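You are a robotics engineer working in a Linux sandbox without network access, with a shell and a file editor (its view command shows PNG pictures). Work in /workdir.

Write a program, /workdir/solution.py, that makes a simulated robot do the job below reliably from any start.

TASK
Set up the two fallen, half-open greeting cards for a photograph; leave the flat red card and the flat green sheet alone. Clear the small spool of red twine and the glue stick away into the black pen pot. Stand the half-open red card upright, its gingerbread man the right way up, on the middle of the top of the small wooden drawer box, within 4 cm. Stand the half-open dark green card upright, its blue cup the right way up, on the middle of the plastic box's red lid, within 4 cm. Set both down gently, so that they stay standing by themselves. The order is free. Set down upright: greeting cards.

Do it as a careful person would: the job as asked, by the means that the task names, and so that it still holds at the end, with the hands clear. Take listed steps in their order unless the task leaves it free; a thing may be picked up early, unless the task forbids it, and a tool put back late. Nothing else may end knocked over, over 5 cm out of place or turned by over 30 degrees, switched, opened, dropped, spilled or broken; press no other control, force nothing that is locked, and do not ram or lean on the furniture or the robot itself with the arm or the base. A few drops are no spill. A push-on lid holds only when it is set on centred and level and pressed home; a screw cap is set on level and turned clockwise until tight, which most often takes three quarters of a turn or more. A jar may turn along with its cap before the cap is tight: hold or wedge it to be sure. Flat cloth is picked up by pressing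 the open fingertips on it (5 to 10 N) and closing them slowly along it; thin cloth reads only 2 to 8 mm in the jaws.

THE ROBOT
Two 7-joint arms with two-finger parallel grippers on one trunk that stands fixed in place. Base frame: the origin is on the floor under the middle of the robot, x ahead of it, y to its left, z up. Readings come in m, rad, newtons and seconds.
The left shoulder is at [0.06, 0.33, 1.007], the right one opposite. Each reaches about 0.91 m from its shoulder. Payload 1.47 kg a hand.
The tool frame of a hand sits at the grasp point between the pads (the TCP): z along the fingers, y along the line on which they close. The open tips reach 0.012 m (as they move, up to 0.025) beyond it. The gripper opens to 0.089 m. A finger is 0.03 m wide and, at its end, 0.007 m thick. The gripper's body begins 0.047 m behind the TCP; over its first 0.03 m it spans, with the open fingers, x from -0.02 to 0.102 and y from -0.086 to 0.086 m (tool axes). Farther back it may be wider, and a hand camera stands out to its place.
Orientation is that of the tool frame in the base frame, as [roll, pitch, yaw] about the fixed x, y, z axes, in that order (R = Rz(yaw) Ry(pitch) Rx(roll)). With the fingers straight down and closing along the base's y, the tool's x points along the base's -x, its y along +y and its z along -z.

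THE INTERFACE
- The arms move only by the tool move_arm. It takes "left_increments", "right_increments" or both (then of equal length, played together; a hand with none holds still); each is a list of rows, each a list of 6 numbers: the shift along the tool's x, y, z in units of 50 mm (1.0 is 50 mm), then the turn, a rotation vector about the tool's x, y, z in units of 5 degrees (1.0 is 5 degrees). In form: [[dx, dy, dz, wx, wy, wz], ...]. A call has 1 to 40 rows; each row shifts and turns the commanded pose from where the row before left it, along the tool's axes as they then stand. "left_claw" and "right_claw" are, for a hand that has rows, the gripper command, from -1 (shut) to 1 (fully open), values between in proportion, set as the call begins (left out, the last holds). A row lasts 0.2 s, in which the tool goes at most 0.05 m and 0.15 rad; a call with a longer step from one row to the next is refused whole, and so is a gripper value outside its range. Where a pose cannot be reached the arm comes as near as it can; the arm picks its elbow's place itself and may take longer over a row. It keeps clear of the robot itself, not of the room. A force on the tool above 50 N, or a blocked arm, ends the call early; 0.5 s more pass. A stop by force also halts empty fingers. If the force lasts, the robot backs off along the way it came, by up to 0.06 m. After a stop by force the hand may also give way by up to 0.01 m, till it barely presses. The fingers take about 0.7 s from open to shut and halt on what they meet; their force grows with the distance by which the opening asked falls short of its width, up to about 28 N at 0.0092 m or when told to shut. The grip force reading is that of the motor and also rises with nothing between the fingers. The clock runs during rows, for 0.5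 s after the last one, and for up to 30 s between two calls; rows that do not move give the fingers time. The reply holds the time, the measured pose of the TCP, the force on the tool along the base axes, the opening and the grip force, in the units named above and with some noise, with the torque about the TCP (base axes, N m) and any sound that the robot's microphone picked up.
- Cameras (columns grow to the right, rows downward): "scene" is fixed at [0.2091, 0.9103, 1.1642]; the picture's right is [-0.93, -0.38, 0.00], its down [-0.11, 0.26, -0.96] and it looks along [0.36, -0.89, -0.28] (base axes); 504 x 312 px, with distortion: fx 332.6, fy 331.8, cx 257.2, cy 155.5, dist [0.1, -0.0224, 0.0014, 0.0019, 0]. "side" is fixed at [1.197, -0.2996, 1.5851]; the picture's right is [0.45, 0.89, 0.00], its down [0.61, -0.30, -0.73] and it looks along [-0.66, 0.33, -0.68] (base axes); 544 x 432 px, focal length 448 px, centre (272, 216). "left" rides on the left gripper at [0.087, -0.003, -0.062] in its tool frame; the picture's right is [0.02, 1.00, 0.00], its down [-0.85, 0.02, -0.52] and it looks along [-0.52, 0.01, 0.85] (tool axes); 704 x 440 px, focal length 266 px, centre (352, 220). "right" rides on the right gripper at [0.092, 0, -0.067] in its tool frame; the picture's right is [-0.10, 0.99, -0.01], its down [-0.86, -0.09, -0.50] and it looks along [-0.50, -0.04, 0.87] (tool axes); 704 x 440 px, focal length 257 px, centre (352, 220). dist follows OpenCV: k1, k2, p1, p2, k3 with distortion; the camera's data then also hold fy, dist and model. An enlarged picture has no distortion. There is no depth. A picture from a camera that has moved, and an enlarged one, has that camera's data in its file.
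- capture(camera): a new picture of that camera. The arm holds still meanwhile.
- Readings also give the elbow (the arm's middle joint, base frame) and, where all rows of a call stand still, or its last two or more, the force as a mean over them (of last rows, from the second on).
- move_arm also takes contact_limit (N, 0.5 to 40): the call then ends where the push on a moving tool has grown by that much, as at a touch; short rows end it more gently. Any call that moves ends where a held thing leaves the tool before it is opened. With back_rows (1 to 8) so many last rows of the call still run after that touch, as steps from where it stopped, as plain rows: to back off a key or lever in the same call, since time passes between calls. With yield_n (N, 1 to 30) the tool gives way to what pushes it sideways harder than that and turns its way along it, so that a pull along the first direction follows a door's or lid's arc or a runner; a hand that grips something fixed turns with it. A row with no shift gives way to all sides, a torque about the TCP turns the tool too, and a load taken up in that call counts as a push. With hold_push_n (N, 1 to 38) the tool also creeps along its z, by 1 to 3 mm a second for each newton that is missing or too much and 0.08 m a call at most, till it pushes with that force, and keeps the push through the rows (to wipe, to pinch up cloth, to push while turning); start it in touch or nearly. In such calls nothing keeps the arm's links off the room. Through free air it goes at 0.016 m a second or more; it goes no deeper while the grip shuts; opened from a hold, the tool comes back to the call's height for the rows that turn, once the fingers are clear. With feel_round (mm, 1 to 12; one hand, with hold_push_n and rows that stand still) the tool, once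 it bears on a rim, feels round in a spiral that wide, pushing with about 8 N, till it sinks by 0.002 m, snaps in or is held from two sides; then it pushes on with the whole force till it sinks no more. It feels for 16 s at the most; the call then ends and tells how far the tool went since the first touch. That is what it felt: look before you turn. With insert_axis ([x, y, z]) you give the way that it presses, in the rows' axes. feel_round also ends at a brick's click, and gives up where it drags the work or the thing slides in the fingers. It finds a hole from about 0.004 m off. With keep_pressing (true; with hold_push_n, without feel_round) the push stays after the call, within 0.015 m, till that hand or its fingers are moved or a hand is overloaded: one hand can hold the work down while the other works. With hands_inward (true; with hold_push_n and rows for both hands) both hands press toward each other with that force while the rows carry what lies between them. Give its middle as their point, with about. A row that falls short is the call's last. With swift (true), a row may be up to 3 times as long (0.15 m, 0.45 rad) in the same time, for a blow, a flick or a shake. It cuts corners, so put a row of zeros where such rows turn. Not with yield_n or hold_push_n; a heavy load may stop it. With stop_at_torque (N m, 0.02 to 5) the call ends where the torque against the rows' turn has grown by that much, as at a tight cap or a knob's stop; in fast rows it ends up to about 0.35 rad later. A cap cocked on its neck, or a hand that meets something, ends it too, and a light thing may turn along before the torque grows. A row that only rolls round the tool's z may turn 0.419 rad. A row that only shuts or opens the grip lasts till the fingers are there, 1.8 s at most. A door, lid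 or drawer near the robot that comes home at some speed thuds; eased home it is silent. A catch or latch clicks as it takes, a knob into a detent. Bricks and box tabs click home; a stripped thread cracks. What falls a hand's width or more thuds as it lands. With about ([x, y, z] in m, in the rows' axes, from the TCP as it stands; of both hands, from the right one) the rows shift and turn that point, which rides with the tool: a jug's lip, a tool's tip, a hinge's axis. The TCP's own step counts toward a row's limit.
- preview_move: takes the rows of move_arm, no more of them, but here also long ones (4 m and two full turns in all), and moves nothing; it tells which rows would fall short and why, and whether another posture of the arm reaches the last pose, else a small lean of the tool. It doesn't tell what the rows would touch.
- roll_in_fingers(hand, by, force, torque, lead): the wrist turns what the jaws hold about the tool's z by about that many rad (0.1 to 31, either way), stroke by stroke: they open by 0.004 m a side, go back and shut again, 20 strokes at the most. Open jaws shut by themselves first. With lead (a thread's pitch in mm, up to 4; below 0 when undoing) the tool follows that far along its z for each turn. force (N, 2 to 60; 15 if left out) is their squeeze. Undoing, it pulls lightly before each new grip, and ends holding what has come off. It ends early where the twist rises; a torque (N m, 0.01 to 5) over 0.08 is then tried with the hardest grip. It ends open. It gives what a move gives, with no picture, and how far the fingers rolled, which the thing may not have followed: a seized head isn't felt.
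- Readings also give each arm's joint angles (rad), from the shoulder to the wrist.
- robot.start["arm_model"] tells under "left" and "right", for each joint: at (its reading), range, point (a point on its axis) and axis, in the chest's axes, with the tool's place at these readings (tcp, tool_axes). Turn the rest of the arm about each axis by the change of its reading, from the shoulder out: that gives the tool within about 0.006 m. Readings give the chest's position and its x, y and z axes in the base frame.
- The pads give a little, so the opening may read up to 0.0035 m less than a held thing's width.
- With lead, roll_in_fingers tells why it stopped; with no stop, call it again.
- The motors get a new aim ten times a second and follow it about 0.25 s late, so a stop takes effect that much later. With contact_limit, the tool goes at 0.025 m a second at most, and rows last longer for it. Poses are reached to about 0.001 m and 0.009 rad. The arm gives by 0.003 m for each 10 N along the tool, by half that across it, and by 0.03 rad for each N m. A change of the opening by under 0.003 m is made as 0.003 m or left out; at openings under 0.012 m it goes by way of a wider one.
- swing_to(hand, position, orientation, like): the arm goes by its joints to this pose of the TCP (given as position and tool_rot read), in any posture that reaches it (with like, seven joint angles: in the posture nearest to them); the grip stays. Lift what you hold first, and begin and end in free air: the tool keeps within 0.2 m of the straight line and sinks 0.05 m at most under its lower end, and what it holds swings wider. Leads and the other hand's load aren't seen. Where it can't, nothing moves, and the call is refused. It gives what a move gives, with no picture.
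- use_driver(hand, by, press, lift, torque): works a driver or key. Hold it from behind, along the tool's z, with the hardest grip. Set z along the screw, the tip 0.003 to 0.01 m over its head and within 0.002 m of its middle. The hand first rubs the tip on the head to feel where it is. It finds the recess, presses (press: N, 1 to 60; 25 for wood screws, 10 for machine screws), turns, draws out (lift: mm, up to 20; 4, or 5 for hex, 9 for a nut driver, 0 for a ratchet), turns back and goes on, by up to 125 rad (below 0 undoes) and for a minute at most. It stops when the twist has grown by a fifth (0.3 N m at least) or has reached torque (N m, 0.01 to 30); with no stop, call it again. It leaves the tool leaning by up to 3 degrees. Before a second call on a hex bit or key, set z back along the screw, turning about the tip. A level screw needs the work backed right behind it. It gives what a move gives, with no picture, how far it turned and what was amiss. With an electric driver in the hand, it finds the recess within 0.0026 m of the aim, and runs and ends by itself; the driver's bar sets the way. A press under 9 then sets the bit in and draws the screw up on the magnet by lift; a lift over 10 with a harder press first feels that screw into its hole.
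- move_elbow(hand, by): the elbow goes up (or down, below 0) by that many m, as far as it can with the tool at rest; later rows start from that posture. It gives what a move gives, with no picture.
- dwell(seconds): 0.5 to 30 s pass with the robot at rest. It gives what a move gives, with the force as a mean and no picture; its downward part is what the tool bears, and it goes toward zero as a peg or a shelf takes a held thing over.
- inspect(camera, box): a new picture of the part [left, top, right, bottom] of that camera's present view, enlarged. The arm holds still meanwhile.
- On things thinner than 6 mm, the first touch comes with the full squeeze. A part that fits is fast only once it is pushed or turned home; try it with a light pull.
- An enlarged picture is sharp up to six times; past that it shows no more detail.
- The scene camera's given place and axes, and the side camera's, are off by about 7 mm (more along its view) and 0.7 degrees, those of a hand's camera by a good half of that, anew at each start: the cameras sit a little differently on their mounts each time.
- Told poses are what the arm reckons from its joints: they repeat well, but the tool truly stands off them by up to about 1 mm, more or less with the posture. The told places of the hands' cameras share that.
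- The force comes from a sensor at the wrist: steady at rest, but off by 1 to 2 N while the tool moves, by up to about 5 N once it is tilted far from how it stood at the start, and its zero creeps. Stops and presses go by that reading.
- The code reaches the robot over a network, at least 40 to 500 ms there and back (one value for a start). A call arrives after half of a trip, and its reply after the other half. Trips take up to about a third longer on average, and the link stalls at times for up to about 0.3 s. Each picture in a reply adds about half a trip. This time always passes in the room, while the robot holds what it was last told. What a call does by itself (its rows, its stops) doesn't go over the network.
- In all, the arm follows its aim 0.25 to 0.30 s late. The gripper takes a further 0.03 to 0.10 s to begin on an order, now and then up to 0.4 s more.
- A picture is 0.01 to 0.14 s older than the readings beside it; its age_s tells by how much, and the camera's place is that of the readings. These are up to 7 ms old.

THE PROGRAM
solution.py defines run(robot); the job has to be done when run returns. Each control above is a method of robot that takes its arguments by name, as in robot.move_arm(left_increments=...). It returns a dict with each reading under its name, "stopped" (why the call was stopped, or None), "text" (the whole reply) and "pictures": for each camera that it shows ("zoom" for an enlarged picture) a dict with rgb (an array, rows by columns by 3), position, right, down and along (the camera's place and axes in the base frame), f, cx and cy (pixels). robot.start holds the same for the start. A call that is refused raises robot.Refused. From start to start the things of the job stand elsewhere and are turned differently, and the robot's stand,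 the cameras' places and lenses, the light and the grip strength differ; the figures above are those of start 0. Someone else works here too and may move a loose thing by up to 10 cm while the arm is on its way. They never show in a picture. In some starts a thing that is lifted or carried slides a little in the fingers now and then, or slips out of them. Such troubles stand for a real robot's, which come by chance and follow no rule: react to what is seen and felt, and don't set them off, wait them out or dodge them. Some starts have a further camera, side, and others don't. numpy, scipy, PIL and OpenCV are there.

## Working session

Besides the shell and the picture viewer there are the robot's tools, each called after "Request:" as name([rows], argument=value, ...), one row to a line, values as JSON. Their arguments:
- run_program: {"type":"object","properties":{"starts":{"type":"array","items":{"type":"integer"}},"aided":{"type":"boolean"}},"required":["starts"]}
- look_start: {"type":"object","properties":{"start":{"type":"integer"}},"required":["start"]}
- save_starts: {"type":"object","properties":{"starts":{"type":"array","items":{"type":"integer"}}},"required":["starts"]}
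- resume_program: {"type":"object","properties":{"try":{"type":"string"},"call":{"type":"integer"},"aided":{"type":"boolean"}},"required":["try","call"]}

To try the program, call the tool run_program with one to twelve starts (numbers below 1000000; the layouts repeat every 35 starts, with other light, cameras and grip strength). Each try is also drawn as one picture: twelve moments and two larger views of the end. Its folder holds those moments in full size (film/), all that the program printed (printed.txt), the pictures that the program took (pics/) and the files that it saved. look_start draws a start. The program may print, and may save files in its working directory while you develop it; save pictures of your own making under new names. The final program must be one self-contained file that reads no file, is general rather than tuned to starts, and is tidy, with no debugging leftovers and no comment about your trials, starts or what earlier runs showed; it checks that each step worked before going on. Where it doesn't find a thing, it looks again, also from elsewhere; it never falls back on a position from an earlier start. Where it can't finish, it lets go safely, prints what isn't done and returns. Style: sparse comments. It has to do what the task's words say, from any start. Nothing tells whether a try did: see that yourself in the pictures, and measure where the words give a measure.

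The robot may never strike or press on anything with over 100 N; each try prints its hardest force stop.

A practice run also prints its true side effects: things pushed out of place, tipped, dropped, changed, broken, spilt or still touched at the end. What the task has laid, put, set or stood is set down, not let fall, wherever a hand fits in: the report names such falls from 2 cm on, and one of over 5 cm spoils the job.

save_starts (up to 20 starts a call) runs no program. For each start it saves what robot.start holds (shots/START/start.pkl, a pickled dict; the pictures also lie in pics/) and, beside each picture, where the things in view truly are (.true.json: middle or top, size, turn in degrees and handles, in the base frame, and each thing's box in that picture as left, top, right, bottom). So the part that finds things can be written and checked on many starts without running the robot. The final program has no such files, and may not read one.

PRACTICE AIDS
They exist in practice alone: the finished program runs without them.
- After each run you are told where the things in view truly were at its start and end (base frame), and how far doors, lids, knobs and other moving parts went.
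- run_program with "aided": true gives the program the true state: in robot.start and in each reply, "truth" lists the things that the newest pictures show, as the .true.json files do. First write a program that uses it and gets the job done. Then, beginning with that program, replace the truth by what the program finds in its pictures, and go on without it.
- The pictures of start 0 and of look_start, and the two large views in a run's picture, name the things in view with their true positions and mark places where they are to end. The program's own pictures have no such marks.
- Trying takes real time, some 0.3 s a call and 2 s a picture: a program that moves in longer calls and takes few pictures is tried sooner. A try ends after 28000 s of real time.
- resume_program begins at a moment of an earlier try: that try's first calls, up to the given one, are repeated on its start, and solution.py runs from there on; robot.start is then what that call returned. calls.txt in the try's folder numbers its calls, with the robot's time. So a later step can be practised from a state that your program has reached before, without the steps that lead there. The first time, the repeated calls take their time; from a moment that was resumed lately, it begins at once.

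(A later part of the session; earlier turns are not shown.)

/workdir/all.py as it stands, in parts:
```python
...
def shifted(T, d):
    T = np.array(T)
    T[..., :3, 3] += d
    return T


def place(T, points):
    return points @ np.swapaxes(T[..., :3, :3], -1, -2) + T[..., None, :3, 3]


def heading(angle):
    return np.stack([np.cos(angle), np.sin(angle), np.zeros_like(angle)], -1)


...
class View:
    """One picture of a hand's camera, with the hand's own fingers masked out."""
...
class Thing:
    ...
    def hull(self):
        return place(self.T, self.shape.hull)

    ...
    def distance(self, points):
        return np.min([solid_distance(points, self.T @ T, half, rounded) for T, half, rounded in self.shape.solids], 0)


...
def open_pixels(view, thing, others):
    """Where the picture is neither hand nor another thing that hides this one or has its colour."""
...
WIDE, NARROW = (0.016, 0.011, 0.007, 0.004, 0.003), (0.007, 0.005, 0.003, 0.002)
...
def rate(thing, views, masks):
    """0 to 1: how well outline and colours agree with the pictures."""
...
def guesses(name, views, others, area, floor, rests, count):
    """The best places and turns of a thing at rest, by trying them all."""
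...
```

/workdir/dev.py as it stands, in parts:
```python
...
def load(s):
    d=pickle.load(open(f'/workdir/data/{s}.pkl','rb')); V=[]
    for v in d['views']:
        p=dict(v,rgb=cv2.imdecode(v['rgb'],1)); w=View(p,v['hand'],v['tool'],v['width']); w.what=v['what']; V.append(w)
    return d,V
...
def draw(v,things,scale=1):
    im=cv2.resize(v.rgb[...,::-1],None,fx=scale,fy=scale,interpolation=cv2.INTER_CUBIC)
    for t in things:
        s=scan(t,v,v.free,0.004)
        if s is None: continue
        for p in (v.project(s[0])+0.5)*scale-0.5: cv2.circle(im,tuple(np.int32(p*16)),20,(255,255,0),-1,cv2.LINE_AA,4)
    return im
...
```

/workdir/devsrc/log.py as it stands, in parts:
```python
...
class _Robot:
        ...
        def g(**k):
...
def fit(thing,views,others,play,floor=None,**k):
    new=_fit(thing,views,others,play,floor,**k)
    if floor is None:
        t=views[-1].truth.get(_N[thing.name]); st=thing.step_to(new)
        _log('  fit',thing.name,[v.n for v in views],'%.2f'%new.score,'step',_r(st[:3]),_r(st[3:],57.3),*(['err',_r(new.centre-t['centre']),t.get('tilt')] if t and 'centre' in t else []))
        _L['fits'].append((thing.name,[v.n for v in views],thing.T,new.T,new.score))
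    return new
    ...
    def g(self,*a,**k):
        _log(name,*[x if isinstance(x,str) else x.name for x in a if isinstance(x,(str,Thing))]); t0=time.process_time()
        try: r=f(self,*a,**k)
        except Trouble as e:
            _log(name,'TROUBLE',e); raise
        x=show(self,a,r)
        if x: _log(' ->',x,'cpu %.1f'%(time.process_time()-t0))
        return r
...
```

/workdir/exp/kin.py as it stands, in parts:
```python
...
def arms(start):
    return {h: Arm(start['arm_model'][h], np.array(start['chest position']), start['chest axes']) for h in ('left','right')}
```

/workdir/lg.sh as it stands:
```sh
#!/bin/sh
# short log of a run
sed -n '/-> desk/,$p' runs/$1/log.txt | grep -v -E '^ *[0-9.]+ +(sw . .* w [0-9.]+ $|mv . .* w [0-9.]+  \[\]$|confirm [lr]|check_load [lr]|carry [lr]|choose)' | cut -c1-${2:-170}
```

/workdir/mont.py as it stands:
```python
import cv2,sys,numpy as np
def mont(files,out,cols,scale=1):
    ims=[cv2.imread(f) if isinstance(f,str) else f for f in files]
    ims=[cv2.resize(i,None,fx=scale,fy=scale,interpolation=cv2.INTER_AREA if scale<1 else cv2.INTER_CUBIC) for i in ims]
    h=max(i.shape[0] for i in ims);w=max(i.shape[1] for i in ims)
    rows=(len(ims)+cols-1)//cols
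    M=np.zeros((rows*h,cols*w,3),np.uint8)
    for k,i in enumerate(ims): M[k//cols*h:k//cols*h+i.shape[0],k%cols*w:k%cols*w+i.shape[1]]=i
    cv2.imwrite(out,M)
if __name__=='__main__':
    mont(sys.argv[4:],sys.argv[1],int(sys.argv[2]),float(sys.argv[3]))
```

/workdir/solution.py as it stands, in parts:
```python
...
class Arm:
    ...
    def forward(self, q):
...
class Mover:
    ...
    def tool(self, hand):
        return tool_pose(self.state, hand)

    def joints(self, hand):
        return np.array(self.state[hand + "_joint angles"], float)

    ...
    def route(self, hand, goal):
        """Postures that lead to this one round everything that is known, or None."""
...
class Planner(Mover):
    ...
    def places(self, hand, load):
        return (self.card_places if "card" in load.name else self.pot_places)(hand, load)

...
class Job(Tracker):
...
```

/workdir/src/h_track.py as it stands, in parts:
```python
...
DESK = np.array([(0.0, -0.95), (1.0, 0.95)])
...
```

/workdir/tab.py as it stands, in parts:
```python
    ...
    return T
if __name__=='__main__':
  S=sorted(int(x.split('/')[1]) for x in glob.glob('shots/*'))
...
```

View /workdir/runs/016_start0/film.png

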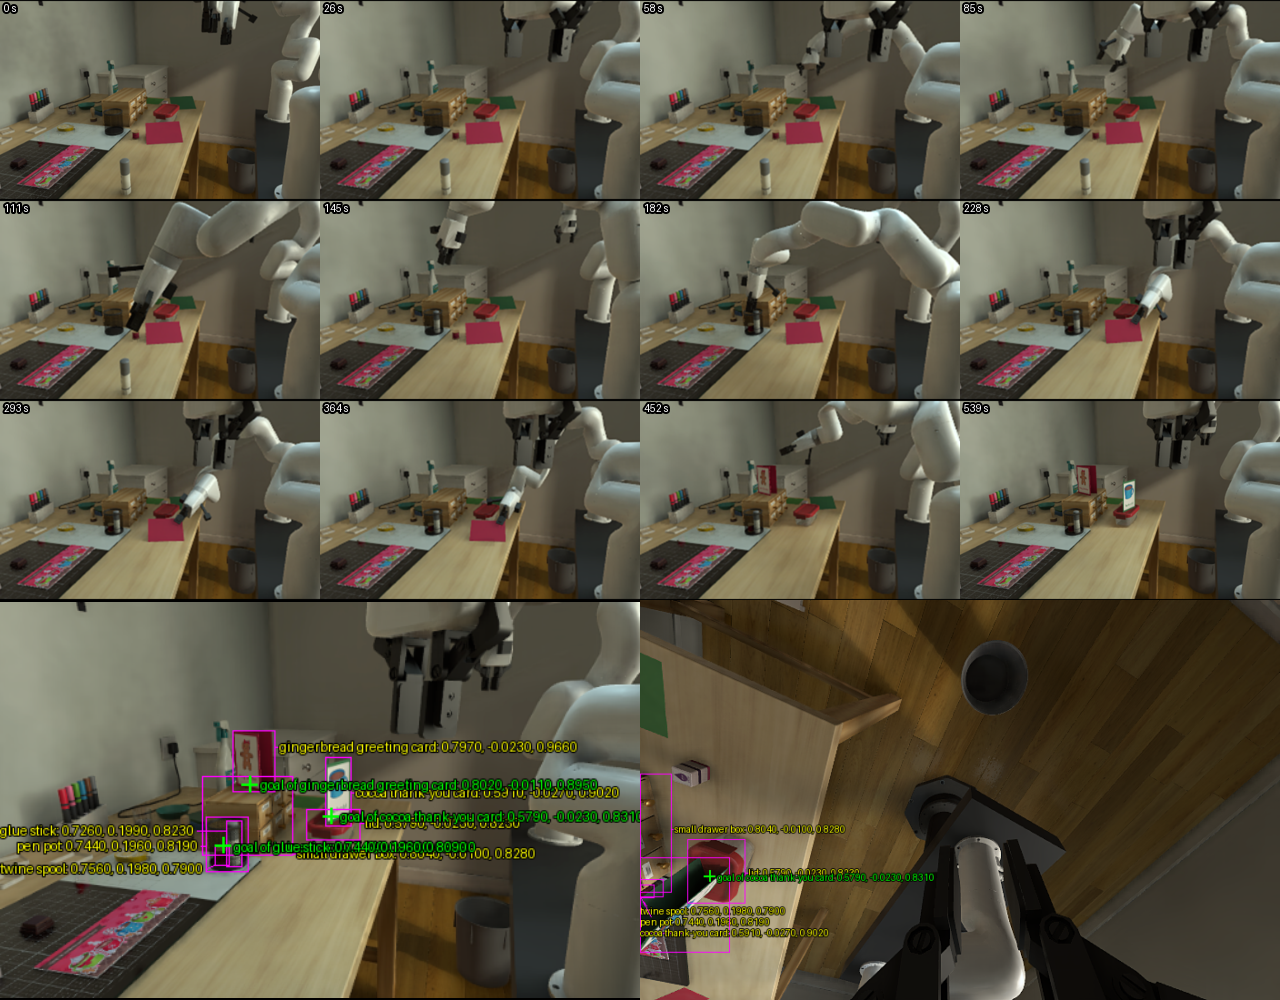

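```bash
cd /workdir; cat > vw.py <<'E'
from dev import *
def views(run):
    d=pickle.load(open(f'/workdir/runs/{run}/views.pkl','rb')); V=[]
    class L:
        def __getitem__(s,i):
            v=d['views'][i]; w=View(dict(v,rgb=cv2.imdecode(v['rgb'],1)),v['hand'],v['tool'],v['width']); w.T=v['T']; w.info=v; return w
        def __len__(s): return len(d['views'])
    return d,L()
if __name__=='__main__':
    ims=[]
    for a in sys.argv[1:]:
        run,ns=a.split(':'); d,V=views(run)
        for n in map(int,ns.split(',')):
            v=V[n]; th=[Thing(f[0],f[3]) for f in d['fits'] if n in f[1]]
            im=draw(v,th); im[v.free==0]=im[v.free==0]//2+np.uint8([0,40,0]); cv2.putText(im,'%s %d %s'%(run[4:],n,' '.join('%.2f'%f[4] for f in d['fits'] if n in f[1])),(5,25),0,0.8,(0,255,255),2); ims.append(im)
    mont(ims,'v/a.png',3 if len(ims)!=4 else 2,0.75 if len(ims)>4 else 1)
E
for r in 1 2 4; do echo == $r; ./lg.sh 016_start$r | grep -B1 -E "TROUBLE|-> (left|right|none)" | grep -v '^--' | grep -v "carry TR\|take TR"; done; ./lg.sh 016_start1 | sed -n '/stand right/,$p' | tail -32
```

```text
== 1
  88.5 plan glue stick
  88.5  -> left 1.6 tilt 41 steeper 0 cpu 1.4
 128.1 plan spool
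 128.1  -> none cpu 0.3
 128.1 plan red card
 128.1  -> right 6.8 tilt 26 steeper 38 cpu 0.4
 152.0   fit drawer box [37] 0.00 step [0.0, 0.0, 0.0] [0.0, 0.0, 0.0] err [-0.1, -0.3, -1.0] 0
 152.0 confirm TROUBLE the drawer box isn't where it should be
 201.8 plan spool
 201.8  -> none cpu 0.3
 201.8 plan green card
 201.8  -> right 0.8 tilt 60 steeper 0 cpu 0.6
 221.7   fit lid [54] 0.18 step [-0.1, -0.1, -0.0] [-0.0, 0.0, 0.1] err [0.4, 6.5, -26.7] 0
 221.7 confirm TROUBLE the lid isn't where it should be
 264.7 plan spool
 264.7  -> none cpu 0.3
== 2
 102.1 plan glue stick
 102.1  -> left 1.0 tilt 27 steeper 0 cpu 1.9
 144.3 plan spool
 144.3  -> left 2.3 tilt 14 steeper 0 cpu 3.0
 184.8 plan red card
 184.8  -> left 1.9 tilt 64 steeper 9 cpu 0.8
 236.2 plan green card
 236.2  -> right 0.8 tilt 60 steeper 0 cpu 0.7
 246.1   fit green card [52] 0.00 step [-0.0, 0.0, 0.0] [-0.0, 0.0, -0.0] err [37.6, 95.6, -14.4] 90
 246.1 confirm TROUBLE the green card isn't where it should be
 265.3 plan green card
 265.3  -> right 0.8 tilt 60 steeper 0 cpu 0.6
 287.5   fit lid [65] 0.00 step [0.0, 0.0, 0.0] [0.0, 0.0, 0.0] err [0.2, -0.1, -25.3] 0
 287.5 confirm TROUBLE the lid isn't where it should be
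== 4
 128.5 plan glue stick
 128.5  -> left 1.3 tilt 27 steeper 0 cpu 1.4
 144.3   fit glue stick [28] 0.16 step [0.2, -0.1, 0.0] [0.0, 0.0, -0.0] err [-1.2, -0.7, 0.6] 0
 144.3 confirm TROUBLE the glue stick isn't where it should be
 153.1 plan glue stick
 153.1  -> left 1.3 tilt 27 steeper 0 cpu 1.4
 201.5 plan spool
 201.5  -> left 3.7 tilt 13 steeper 0 cpu 1.7
 214.8   fit spool [40] 0.06 step [0.1, -0.1, -0.0] [0.0, -0.0, 0.0] err [13.3, -63.7, -0.3] 0
 214.8 confirm TROUBLE the spool isn't where it should be
 241.2 plan spool
 241.2  -> left 2.9 tilt 14 steeper 0 cpu 1.8
 304.1 plan red card
 304.1  -> right 1.9 tilt 65 steeper 0 cpu 0.7
 365.1 plan green card
 365.1  -> right 1.4 tilt 65 steeper 0 cpu 0.6
 201.8 take green card
 206.7   fit green card [49] 0.70 step [0.0, 0.9, 0.0] [0.0, -0.0, 0.1] err [-1.3, 4.0, -15.4] 90
 210.2   fit green card [50] 0.61 step [0.0, -0.1, 0.0] [-0.0, -0.0, 0.0] err [-1.2, 3.9, -15.4] 90
 212.9   fit green card [51] 0.61 step [0.1, -0.1, 0.0] [-0.0, -0.0, -0.0] err [-1.2, 3.7, -15.4] 90
 218.3   fit green card [52] 0.62 step [0.2, -0.6, 0.4] [-0.0, 0.0, 0.1] err [-1.4, 3.8, -14.9] 90
 221.7   fit green card [53] 0.60 step [0.1, -0.8, -0.0] [-0.1, -0.0, -0.1] err [-11.9, 7.7, 0.6] 0
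 221.7   fit lid [54] 0.18 step [-0.1, -0.1, -0.0] [-0.0, 0.0, 0.1] err [0.4, 6.5, -26.7] 0
 221.7 confirm TROUBLE the lid isn't where it should be
 221.7 carry TROUBLE the lid isn't where it should be
 221.7   fit green card [55] 0.59 step [0.0, -0.3, -0.0] [-0.1, -0.0, -0.0] err [-11.8, 7.4, 0.6] 0
 221.7 locate lid
 232.9 search lid
 238.0   fit lid [59, 60] 0.73 step [-0.0, 0.3, 0.1] [0.0, 0.0, -0.1] err [0.0, 0.1, -26.7] 0
 238.0  -> lid 0.53 [ 0.54 -0.2   0.79] lid 0.00 [ 0.64 -0.18  0.79] lid 0.00 [ 0.45 -0.22  0.79] taken cpu 0.3
 243.8   fit green card [61] 0.61 step [-0.2, 0.6, -0.0] [0.1, 0.0, 0.0] err [-12.1, 8.0, 0.5] 0
 243.8   fit lid [62] 0.48 step [0.7, 0.8, 0.0] [0.0, -0.0, -0.2] err [0.7, 0.9, -26.7] 0
 243.8 stand right
 248.2   fit green card [63] 0.60 step [0.1, -0.2, 0.0] [-0.3, -0.1, 0.0] err [-12.3, 8.0, 0.0] 0
 251.1    mv r 33  1.5 [571.6, -246.3, 952.9] F [-1.2, 0.5, -0.7] w 0.0008 stopped in row 12 (right hand): the force on the tool changed by as much as was asked; the comm
 259.4 review green card
 264.7   fit green card [64, 65] 0.75 step [-0.3, 1.1, 0.0] [0.4, 0.4, -0.0] err [-12.3, 9.0, 1.0] 0
 264.7 plan spool
 264.7  -> none cpu 0.3
 264.7 overview
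 302.1 search spool
 302.1  -> spo 0.02 [0.88 0.29 0.77] spo 0.02 [0.88 0.32 0.77] spo 0.00 [0.88 0.26 0.77] cpu 0.0
 302.1 overview
 343.3 search spool
 343.3  -> spo 0.03 [0.88 0.32 0.77] spo 0.02 [0.88 0.29 0.77] spo 0.00 [0.88 0.26 0.77] cpu 0.0
 343.3 overview
 379.4 search spool
 379.4  -> spo 0.01 [ 0.55 -0.28  0.84] spo 0.01 [ 0.59 -0.18  0.84] spo 0.00 [ 0.52 -0.28  0.84] cpu 0.0
```

```bash
cd /workdir; python vw.py 016_start0:77,103,96 016_start1:54,62 016_start2:65 016_start4:28,40,41; grep -n "spo" runs/016_start1/log.txt | head -5 | cut -c1-250; sed -n '/plan red/,/carry right/p' runs/016_start1/log.txt | cut -c1-170;  sed -n '/take red/,/carry TROUBLE/p' runs/016_start0/log.txt | head -20| cut -c1-170
```

```text
49:  88.5  -> spo 0.15 [0.91 0.62 0.77] spo 0.13 [0.81 0.75 0.77] spo 0.12 [0.84 0.71 0.77] cpu 0.0
50:  88.5  -> desk 0.7573 lid [543.6, -193.4, 791.3] green card [503.7, -434.9, 771.6] red card [592.0, -22.0, 788.7] drawer box [773.9, -228.3, 821.0] pen pot [869.8, 44.8, 811.7] glue stick [528.8, 31.2, 807.1] spool [912.4, 610.7, 775.6] cpu 20.3
85: 128.1 plan spool
153: 201.8 plan spool
216: 264.7 plan spool
 128.1 plan red card
 128.1  -> right 6.8 tilt 26 steeper 38 cpu 0.4
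 128.1 take red card
 128.1    sw l [262.9, 587.2, 1147.3] dq 0.01 w 0.0291 
 131.4    sw r [528.3, -83.2, 934.3] dq 0.14 w 0.0889 
 133.8    mv r 5 -0.45945945945945943  [527.9, -82.5, 934.2] F [-0.4, 0.0, -0.2] w 0.0237  []
 136.2 confirm right red card
 136.2   fit red card [32] 0.72 step [0.6, 0.2, 0.0] [0.0, 0.0, 0.0] err [3.6, 5.2, -15.2] 104
 136.2    mv r 15  4 [527.3, -82.7, 863.2] F [-0.3, 0.1, -0.3] w 0.0237  []
 139.9 confirm right red card
 139.9   fit red card [33] 0.68 step [0.6, 0.3, 0.0] [0.0, -0.0, 0.2] err [4.1, 5.6, -15.2] 104
 139.9    mv r 10  4 [540.0, -64.9, 822.8] F [-0.4, 0.3, -0.1] w 0.0237  []
 142.6 confirm right red card
 142.6   fit red card [34] 0.70 step [0.1, -0.2, 0.0] [0.0, -0.0, 0.1] err [4.2, 5.3, -15.2] 104
 142.6    mv r 5 -1.0  [539.6, -62.1, 828.5] F [-1.7, 1.5, 6.1] w 0.0156  []
 144.5    mv r 6   [539.9, -65.2, 862.7] F [0.0, 0.8, -0.3] w 0.0008  []
 146.3    mv r 5   [539.1, -65.8, 982.8] F [-0.5, 0.3, -0.4] w 0.0008  []
 147.9 check_load right
 147.9   fit red card [35] 0.61 step [0.0, 0.0, -0.1] [-0.4, 1.6, 0.6] err [6.1, -5.0, -11.7] 102
 147.9 carry right
 191.8 take red card
 191.8    sw l [263.8, 586.8, 1147.8] dq 0.01 w 0.0373 
 195.1    sw r [562.2, -479.9, 1190.7] dq 0.01 w 0.0888 
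 198.0    sw r [471.2, 64.2, 912.8] dq 0.01 w 0.0888 
 200.6    mv r 5 -0.45945945945945943  [471.4, 64.3, 913.0] F [0.8, 1.5, 2.0] w 0.0239  []
 203.0 confirm right red card
 203.0   fit red card [42] 0.79 step [-0.2, -1.5, 0.0] [0.0, -0.0, 0.2] err [-1.6, 2.3, -13.4] 90
 203.0    mv r 15  4 [472.8, 62.5, 842.5] F [0.8, 1.7, 2.0] w 0.0239  []
 207.9 confirm right red card
 207.9   fit red card [43] 0.78 step [-0.6, 0.1, 0.0] [0.0, -0.0, 0.0] err [-2.2, 2.4, -13.4] 90
 207.9    mv r 10  4 [483.9, 100.9, 818.4] F [0.9, 1.4, 1.9] w 0.0239  []
 210.9 confirm right red card
 210.9   fit red card [44] 0.68 step [-0.5, 0.3, 0.0] [-0.0, -0.0, -0.1] err [-2.7, 2.7, -13.4] 90
 210.9    mv r 5 -1.0  [482.7, 104.4, 824.5] F [-0.3, 4.7, 9.9] w 0.0023  []
 213.4    mv r 6   [483.5, 100.3, 858.1] F [1.1, 1.6, 1.9] w 0.0007  []
 215.3    mv r 5   [483.3, 100.1, 977.5] F [1.1, 1.8, 2.1] w 0.0007  []
 217.1 check_load right
 217.1   fit red card [45] 0.68 step [-0.8, -0.1, -0.2] [-0.2, 0.4, 0.3] err [-0.5, 1.7, -15.4] 90
 217.1 carry right
 217.1 carry TROUBLE the right arm can't swing there: it found no way there; nothing moved
```

View /workdir/v/a.png

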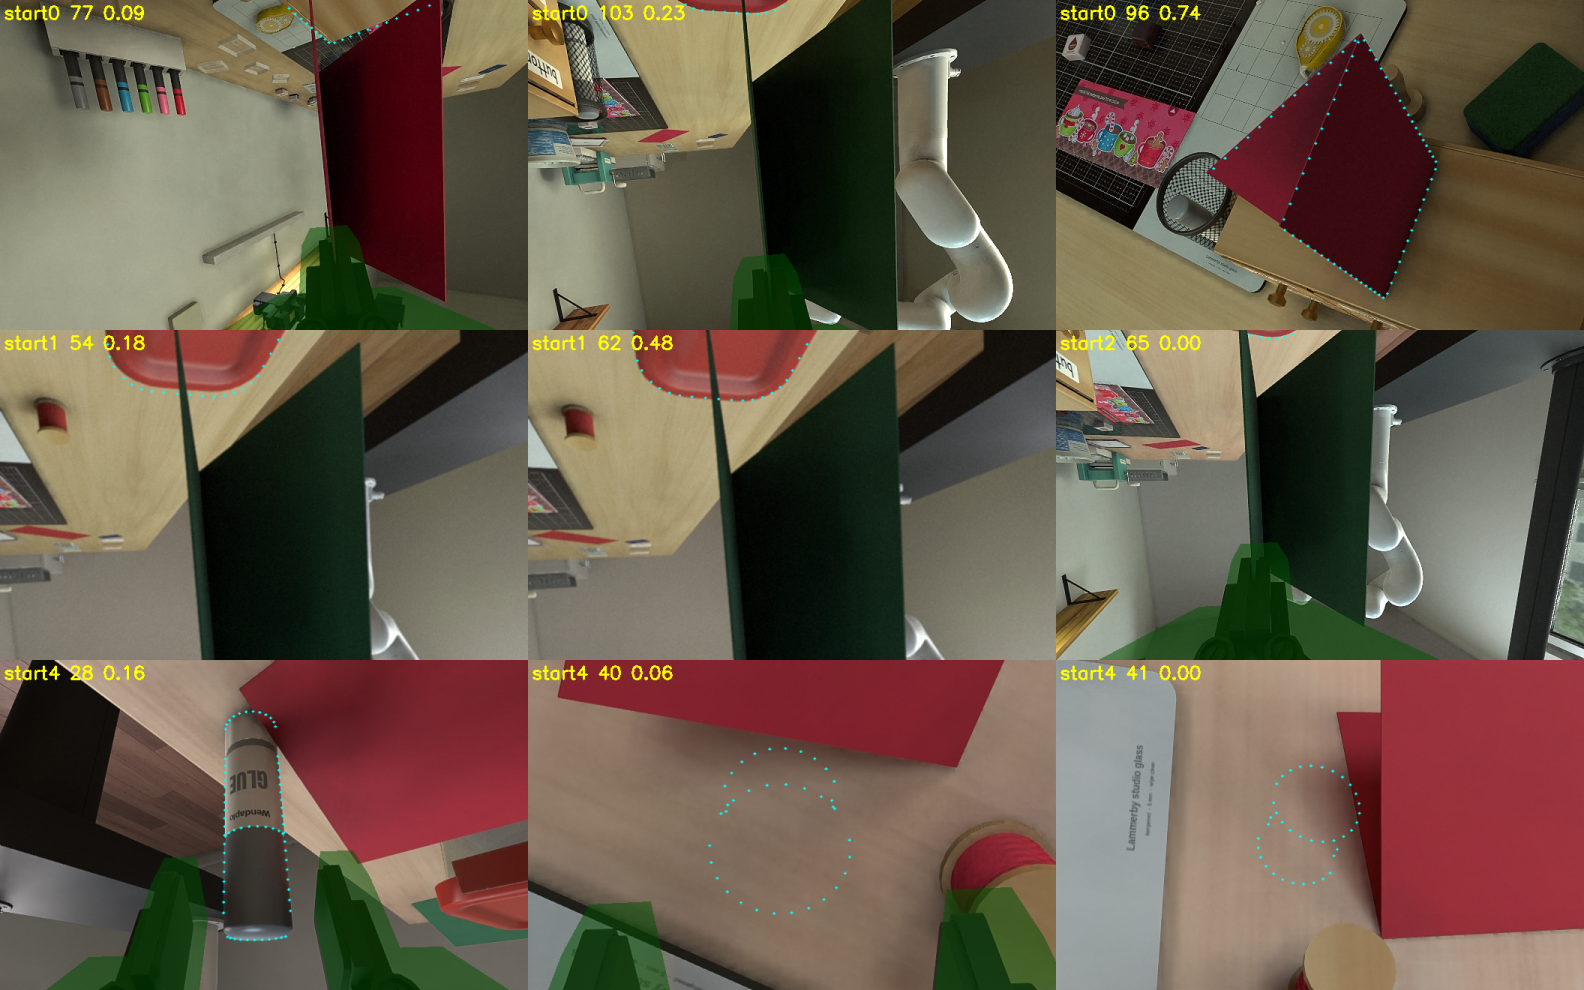

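```bash
cd /workdir; cat > t14.py <<'E'
from vw import *
d,V=views('016_start1')
S=[V[i] for i in range(66,78)]; info=S[0].info
others=[Thing(n,T) for n,T in info['things'].items() if n!='spool']
for rests in ((0,),(1,)):
    G=guesses('spool',S,others,DESK,info['desk'],rests,8)
    print([(np.round(g.centre,2).tolist(),round(fit(g,S,others,(0.02,0.02,0.002,0.01,0.01,0.3),info['desk'],reaches=NARROW).score,2)) for g in G])
mont([draw(v,others) for v in S[:9]],'v/a.png',3,0.7)
# lift of the card in start 1
v=V[35]; card=Thing('red card',v.info['held']['red card']); lid=Thing('lid',v.info['things']['lid']); c0=Thing('red card',V[34].info['things']['red card'])
print('lying',lid.distance(place(c0.T,c0.shape.body)).min(),np.round(c0.hull,3))
for h in np.arange(0,0.16,0.02): print(h,lid.distance(place(shifted(card.T,(h-0.16)*Z),card.shape.body)).min().round(4),(card.hull[:,2].min()+h-0.16-info['desk']).round(3))
E
python t14.py
```

```text
[([0.66, 0.03, 0.77], np.float64(0.34)), ([0.86, 0.16, 0.77], np.float64(0.0)), ([0.92, 0.62, 0.77], np.float64(0.18)), ([0.76, 0.72, 0.77], np.float64(0.01)), ([0.86, 0.24, 0.77], np.float64(0.0)), ([0.81, 0.17, 0.77], np.float64(0.0)), ([0.81, 0.76, 0.77], np.float64(0.14)), ([1.0, -0.0, 0.77], np.float64(0.0))]
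[([0.88, 0.32, 0.77], np.float64(0.02)), ([0.88, 0.29, 0.77], np.float64(0.02)), ([0.88, 0.26, 0.77], np.float64(0.0)), ([0.74, 0.26, 0.77], np.float64(0.0)), ([0.74, 0.31, 0.77], np.float64(0.0)), ([0.72, 0.21, 0.77], np.float64(0.0)), ([0.74, 0.34, 0.77], np.float64(0.0)), ([0.74, 0.36, 0.77], np.float64(0.0))]
lying 0.020254271282231173 [[ 0.66   0.038  0.793]
 [ 0.518  0.016  0.758]
 [ 0.676 -0.065  0.792]
 [ 0.534 -0.088  0.757]
 [ 0.661 -0.052  0.846]
 [ 0.519 -0.075  0.812]]
0.0 -0.0064 -0.037
0.02 -0.0064 -0.017
0.04 -0.002 0.003
0.06 0.0112 0.023
0.08 0.0278 0.043
0.1 0.0426 0.063
0.12 0.059 0.083
0.14 0.0745 0.103
```

View /workdir/v/a.png

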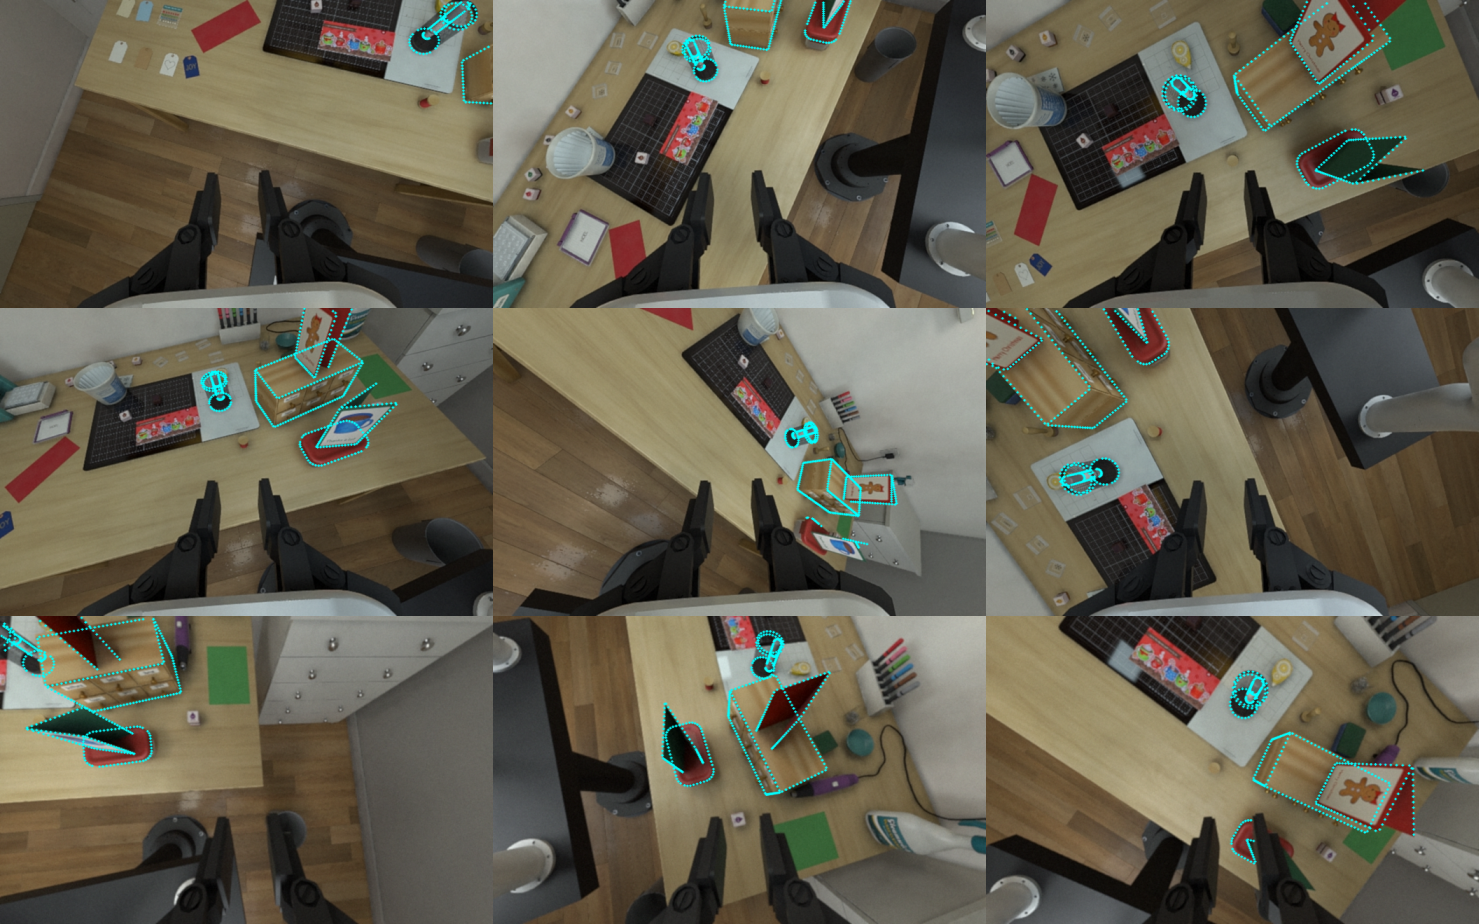

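```bash
cd /workdir; cat > t15.py <<'E'
from vw import *
rng=np.random.default_rng(0); R={}
for run in sys.argv[1:]:
    d,V=views(run)
    for name,ns,T0,T1,sc in d['fits']:
        if len(ns)>1: continue
        v=V[ns[0]]; held=name in v.info['held']; th=Thing(name,T1)
        others=[] if held else [Thing(n,T) for n,T in {**v.info['things'],**v.info['held']}.items() if n!=name]
        s=rate(th,[v],[open_pixels(v,th,others)]); R.setdefault((name,held),[]).append((th.parts[0],s))
        if not held:
          for k in range(3):
            f=fit(Thing(name,shifted(T1,rng.uniform(0.02,0.04)*heading(rng.uniform(0,7)))),[v],others,(0.006,0.006,0.0005,0.005,0.005,0.08),reaches=NARROW)
            R.setdefault((name,'off'),[]).append((f.parts[0],f.score))
for k in sorted(R,key=str):
    a=np.array(R[k]); 
    if k[1]=='off': print(k,'max sup',np.sort(a[:,0])[-5:].round(2),'max score',np.sort(a[:,1])[-5:].round(2))
    else: print(k,' '.join('%.2f/%.2f'%tuple(x) for x in a[np.argsort(a[:,1])][:9]))
E
python t15.py 016_start0 016_start1 016_start2 016_start4
```

```text
('drawer box', 'off') max sup [0.1  0.14 0.15 0.19 0.28] max score [0.1  0.11 0.13 0.19 0.28]
('drawer box', False) 0.00/0.00 0.00/0.00 0.00/0.00 0.00/0.00 0.16/0.09 0.34/0.34 0.62/0.62
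('glue stick', 'off') max sup [0.3  0.33 0.34 0.37 0.38] max score [0.11 0.13 0.13 0.16 0.21]
('glue stick', False) 0.57/0.09 0.57/0.16 0.59/0.33 0.58/0.37 0.57/0.42 0.48/0.45 0.57/0.47 0.50/0.49 0.53/0.52
('glue stick', True) 0.37/0.04 0.65/0.24 0.46/0.25 0.39/0.27 0.43/0.39 0.42/0.41 0.62/0.43 0.47/0.46
('green card', 'off') max sup [0.24 0.36 0.41 0.49 0.61] max score [0.24 0.36 0.41 0.49 0.61]
('green card', False) 0.10/0.00 0.60/0.57 0.63/0.60 0.61/0.61 0.61/0.61 0.65/0.65 0.67/0.67 0.67/0.67 0.69/0.69
('green card', True) 0.61/0.56 0.58/0.58 0.58/0.58 0.58/0.58 0.59/0.59 0.60/0.60 0.60/0.60 0.61/0.61 0.62/0.62
('lid', 'off') max sup [0.07 0.08 0.1  0.14 0.14] max score [0.06 0.07 0.08 0.1  0.12]
('lid', False) 0.00/0.00 0.00/0.00 0.18/0.18 0.33/0.20 0.38/0.23 0.48/0.48 0.56/0.56
('pen pot', 'off') max sup [0.35 0.42 0.42 0.45 0.5 ] max score [0.26 0.29 0.37 0.42 0.47]
('pen pot', False) 0.57/0.49 0.59/0.55 0.64/0.60 0.62/0.60 0.62/0.61 0.67/0.63 0.70/0.66
('red card', 'off') max sup [0.59 0.61 0.63 0.64 0.71] max score [0.59 0.61 0.63 0.64 0.71]
('red card', False) 0.64/0.47 0.67/0.54 0.66/0.66 0.67/0.67 0.68/0.68 0.68/0.68 0.69/0.69 0.70/0.70 0.72/0.72
('red card', True) 0.61/0.61 0.65/0.65 0.66/0.66 0.66/0.66 0.66/0.66 0.67/0.67 0.67/0.67 0.67/0.67 0.67/0.67
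('spool', 'off') max sup [0.18 0.21 0.21 0.23 0.24] max score [0.1  0.1  0.1  0.1  0.12]
('spool', False) 0.10/0.06 0.46/0.26 0.45/0.27 0.49/0.29 0.51/0.30 0.53/0.32 0.58/0.34 0.46/0.43 0.48/0.46
('spool', True) 0.36/0.35 0.53/0.40 0.44/0.42 0.57/0.51 0.54/0.52 0.60/0.59
```

```bash
cd /workdir; grep -n "217\.\|216\.\|215\." runs/016_start0/calls.txt | head; cat > devsrc/x1.py <<'E'

def run(robot):
    np.set_printoptions(precision=2,suppress=True,linewidth=200)
    J=Job(robot); J.desk=0.764
    J.things={n:Thing(n,np.array(T)) for n,T in THINGS.items()}
    J.loads['right']=Thing('red card',np.linalg.inv(J.tool('right'))@np.array(HELD)); h='right'
    ops=sorted(J.places(h,J.loads[h]), key=lambda o: o.cost + 0.25 * np.linalg.norm(o.hover - J.joints(h)))
    q0=J.joints(h); print('q0',q0,'tool',J.tool(h)[:3,3])
    def sw(q,like=True):
        T=J.arms[h].forward(q)[0]
        try:
            J.state=robot.swing_to(hand=h, position=T[:3, 3].tolist(), like=q.tolist(),orientation=Rotation.from_matrix(T[:3, :3]).as_euler("xyz").tolist())
            print('ok',q,J.joints(h)); return True
        except robot.Refused as e: print('REF',q,T[:3,3],e); return False
    r=J.route(h,ops[0].hover); print(len(r))
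    for q in r:
        a=J.joints(h)
        if not sw(q):
            for t in (0.25,0.5,0.75,1): sw(a+(q-a)*t)
E
python - <<'E'
import pickle
d=pickle.load(open('/workdir/runs/016_start0/views.pkl','rb')); v=d['views'][45]
open('/workdir/devsrc/x1.py','a').write('THINGS=%r\nHELD=%r\n'%({n:T.tolist() for n,T in v['things'].items()},v['held']['red card'].tolist()))
E
cat src/*.py devsrc/x1.py > solution.py
```

```text
115:115 215.3 s move_arm
116:116 217.1 s move_arm
117:117 217.3 s inspect
118:118 217.9 s inspect
```

Request:
resume_program(try="016_start0", call=117, aided=true)

```text
start 0: the program crashed; ended at 217 s after 0 calls; force stops 0; side effects: shelf card is still touched; picture: runs/017_start0/film.png
truly, at the start (base frame, m): twine spool middle [0.63, 0.205, 0.78], turned -84.0 degrees; pen pot middle [0.744, 0.196, 0.819], turned 53.0 degrees; glue stick middle [0.493, 0.501, 0.812], turned 122.0 degrees; gingerbread greeting card middle [0.522, 0.16, 0.792], turned -61.0 degrees; small drawer box middle [0.804, -0.01, 0.828], turned -80.0 degrees; cocoa thank-you card middle [0.577, -0.283, 0.792], turned -59.0 degrees; lid middle [0.579, -0.023, 0.823], turned -89.0 degrees; scrap box middle [0.579, -0.023, 0.794], turned -89.0 degrees
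truly, at the end (base frame, m): twine spool middle [0.756, 0.198, 0.79], turned -101.0 degrees; pen pot middle [0.744, 0.196, 0.819], turned 53.0 degrees; glue stick middle [0.726, 0.199, 0.823], turned 87.0 degrees; gingerbread greeting card middle [0.523, 0.155, 0.948], turned -60.0 degrees; small drawer box middle [0.804, -0.01, 0.828], turned -80.0 degrees; cocoa thank-you card middle [0.577, -0.283, 0.792], turned -59.0 degrees; lid middle [0.579, -0.023, 0.823], turned -89.0 degrees; scrap box middle [0.579, -0.023, 0.794], turned -89.0 degrees; buttons drawer middle [0.778, 0.08, 0.849], slid to 0.0 (shut 0.0, open 0.095); foam drawer middle [0.778, 0.08, 0.788], slid to 0.0 (shut 0.0, open 0.095); bells drawer middle [0.795, -0.012, 0.849], slid to 0.0 (shut 0.0, open 0.095); gems drawer middle [0.795, -0.012, 0.788], slid to 0.0 (shut 0.0, open 0.095); twine drawer middle [0.812, -0.104, 0.849], slid to 0.0 (shut 0.0, open 0.095); ink pad lid middle [0.674, -0.233, 0.795], turned -84.0 degrees; ink pad middle [0.674, -0.233, 0.791], turned -84.0 degrees; spare drawer middle [0.812, -0.104, 0.788], slid to 0.0 (shut 0.0, open 0.095)
truly, parts that move: pull tab slides from 0 (shut) to 12 (open) mm: 0 at the start, 0 to 0 on the way, 0 at the end; buttons drawer slides from 0 (shut) to 95 (open) mm: 0 at the start, 0 to 0 on the way, 0 at the end; bells drawer slides from 0 (shut) to 95 (open) mm: 0 at the start, 0 to 0 on the way, 0 at the end; twine drawer slides from 0 (shut) to 95 (open) mm: 0 at the start, 0 to 0 on the way, 0 at the end; foam drawer slides from 0 (shut) to 95 (open) mm: 0 at the start, 0 to 0 on the way, 0 at the end; gems drawer slides from 0 (shut) to 95 (open) mm: 0 at the start, 0 to 0 on the way, 0 at the end; spare drawer slides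 from 0 (shut) to 95 (open) mm: 0 at the start, 0 to 0 on the way, 0 at the end; blending foam slides from 0 (shut) to 5 (open) mm: -0 at the start, -0 to -0 on the way, -0 at the end
Traceback (most recent call last):
  File "solution.py", line 1419, in run
    J=Job(robot); J.desk=0.764
  File "solution.py", line 1247, in __init__
    super().__init__(robot)
    ~~~~~~~~~~~~~~~~^^^^^^^
  File "solution.py", line 1126, in __init__
    super().__init__(robot)
    ~~~~~~~~~~~~~~~~^^^^^^^
  File "solution.py", line 993, in __init__
    super().__init__(robot)
    ~~~~~~~~~~~~~~~~^^^^^^^
  File "solution.py", line 686, in __init__
    self.arms = {hand: Arm(hand, robot.start) for hand in HANDS}
                       ~~~^^^^^^^^^^^^^^^^^^^
  File "solution.py", line 126, in __init__
    self.mount = np.linalg.inv(tool_pose(start, hand)) @ camera_pose(start["pictures"][hand])
                                                                     ~~~~~~~~~~~~~~~~~^^^^^^
KeyError: 'left'
```

```bash
cd /workdir; python - <<'E'
p='/workdir/devsrc/x1.py'; s=open(p).read()
s=s.replace("    J=Job(robot);","    a=robot.capture(camera='left'); b=robot.capture(camera='right'); st=robot.dwell(seconds=0.5); robot.start=dict(robot.start,**st); robot.start['pictures']={'left':a['pictures']['left'],'right':b['pictures']['right']}\n    J=Job(robot);")
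open(p,'w').write(s)
E
cat src/*.py devsrc/x1.py > solution.py
```

```text
(no output)
```

Request:
resume_program(try="016_start0", call=117)

```text
start 0: the program ran to its end; ended at 226 s after 8 calls; force stops 0; side effects: shelf card is still touched; picture: runs/018_start0/film.png
truly, at the start (base frame, m): twine spool middle [0.63, 0.205, 0.78], turned -84.0 degrees; pen pot middle [0.744, 0.196, 0.819], turned 53.0 degrees; glue stick middle [0.493, 0.501, 0.812], turned 122.0 degrees; gingerbread greeting card middle [0.522, 0.16, 0.792], turned -61.0 degrees; small drawer box middle [0.804, -0.01, 0.828], turned -80.0 degrees; cocoa thank-you card middle [0.577, -0.283, 0.792], turned -59.0 degrees; lid middle [0.579, -0.023, 0.823], turned -89.0 degrees; scrap box middle [0.579, -0.023, 0.794], turned -89.0 degrees
truly, at the end (base frame, m): twine spool middle [0.756, 0.198, 0.79], turned -101.0 degrees; pen pot middle [0.744, 0.196, 0.819], turned 53.0 degrees; glue stick middle [0.726, 0.199, 0.823], turned 87.0 degrees; gingerbread greeting card middle [0.807, -0.024, 1.038], turned -156.0 degrees; small drawer box middle [0.804, -0.01, 0.828], turned -80.0 degrees; cocoa thank-you card middle [0.577, -0.283, 0.792], turned -59.0 degrees; lid middle [0.579, -0.023, 0.823], turned -89.0 degrees; twine drawer middle [0.812, -0.104, 0.849], slid to 0.0 (shut 0.0, open 0.095); bells drawer middle [0.795, -0.012, 0.849], slid to 0.0 (shut 0.0, open 0.095); buttons drawer middle [0.778, 0.08, 0.849], slid to 0.0 (shut 0.0, open 0.095); spare drawer middle [0.812, -0.104, 0.788], slid to 0.0 (shut 0.0, open 0.095); gems drawer middle [0.795, -0.012, 0.788], slid to 0.0 (shut 0.0, open 0.095); foam drawer middle [0.778, 0.08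, 0.788], slid to 0.0 (shut 0.0, open 0.095); heat tool switch middle [0.967, -0.172, 0.814], slid to 0.0 (shut 0.0, open 0.008); ink pad lid middle [0.674, -0.233, 0.795], turned -84.0 degrees; embossing heat tool middle [0.951, -0.174, 0.788], turned -84.0 degrees
truly, parts that move: buttons drawer slides from 0 (shut) to 95 (open) mm: 0 at the start, 0 to 0 on the way, 0 at the end; foam drawer slides from 0 (shut) to 95 (open) mm: 0 at the start, 0 to 0 on the way, 0 at the end; bells drawer slides from 0 (shut) to 95 (open) mm: 0 at the start, 0 to 0 on the way, 0 at the end; gems drawer slides from 0 (shut) to 95 (open) mm: 0 at the start, 0 to 0 on the way, 0 at the end; twine drawer slides from 0 (shut) to 95 (open) mm: 0 at the start, 0 to 0 on the way, 0 at the end; spare drawer slides from 0 (shut) to 95 (open) mm: 0 at the start, 0 to 0 on the way, 0 at the end; heat tool switch slides from 0 (shut) to 8 (open) mm: 0 at the start, 0 to 0 on the way, 0 at the end
q0 [ 0.31  0.39  0.13  1.97 -1.54 -0.66 -1.12] tool [0.48 0.1  0.98]
1
REF [-0.02  0.65  0.4   1.15  0.52  0.74 -1.03] [ 0.79 -0.06  1.1 ] it found no way there; nothing moved
ok [ 0.23  0.46  0.2   1.77 -1.03 -0.31 -1.1 ] [ 0.26  0.46  0.17  1.76 -1.04 -0.32 -1.07]
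ok [ 0.15  0.52  0.27  1.56 -0.51  0.04 -1.08] [ 0.15  0.52  0.27  1.56 -0.52  0.05 -1.07]
ok [ 0.07  0.59  0.34  1.36  0.    0.39 -1.05] [ 0.06  0.59  0.34  1.35 -0.01  0.39 -1.05]
ok [-0.02  0.65  0.4   1.15  0.52  0.74 -1.03] [-0.02  0.66  0.41  1.15  0.5   0.74 -1.03]
```

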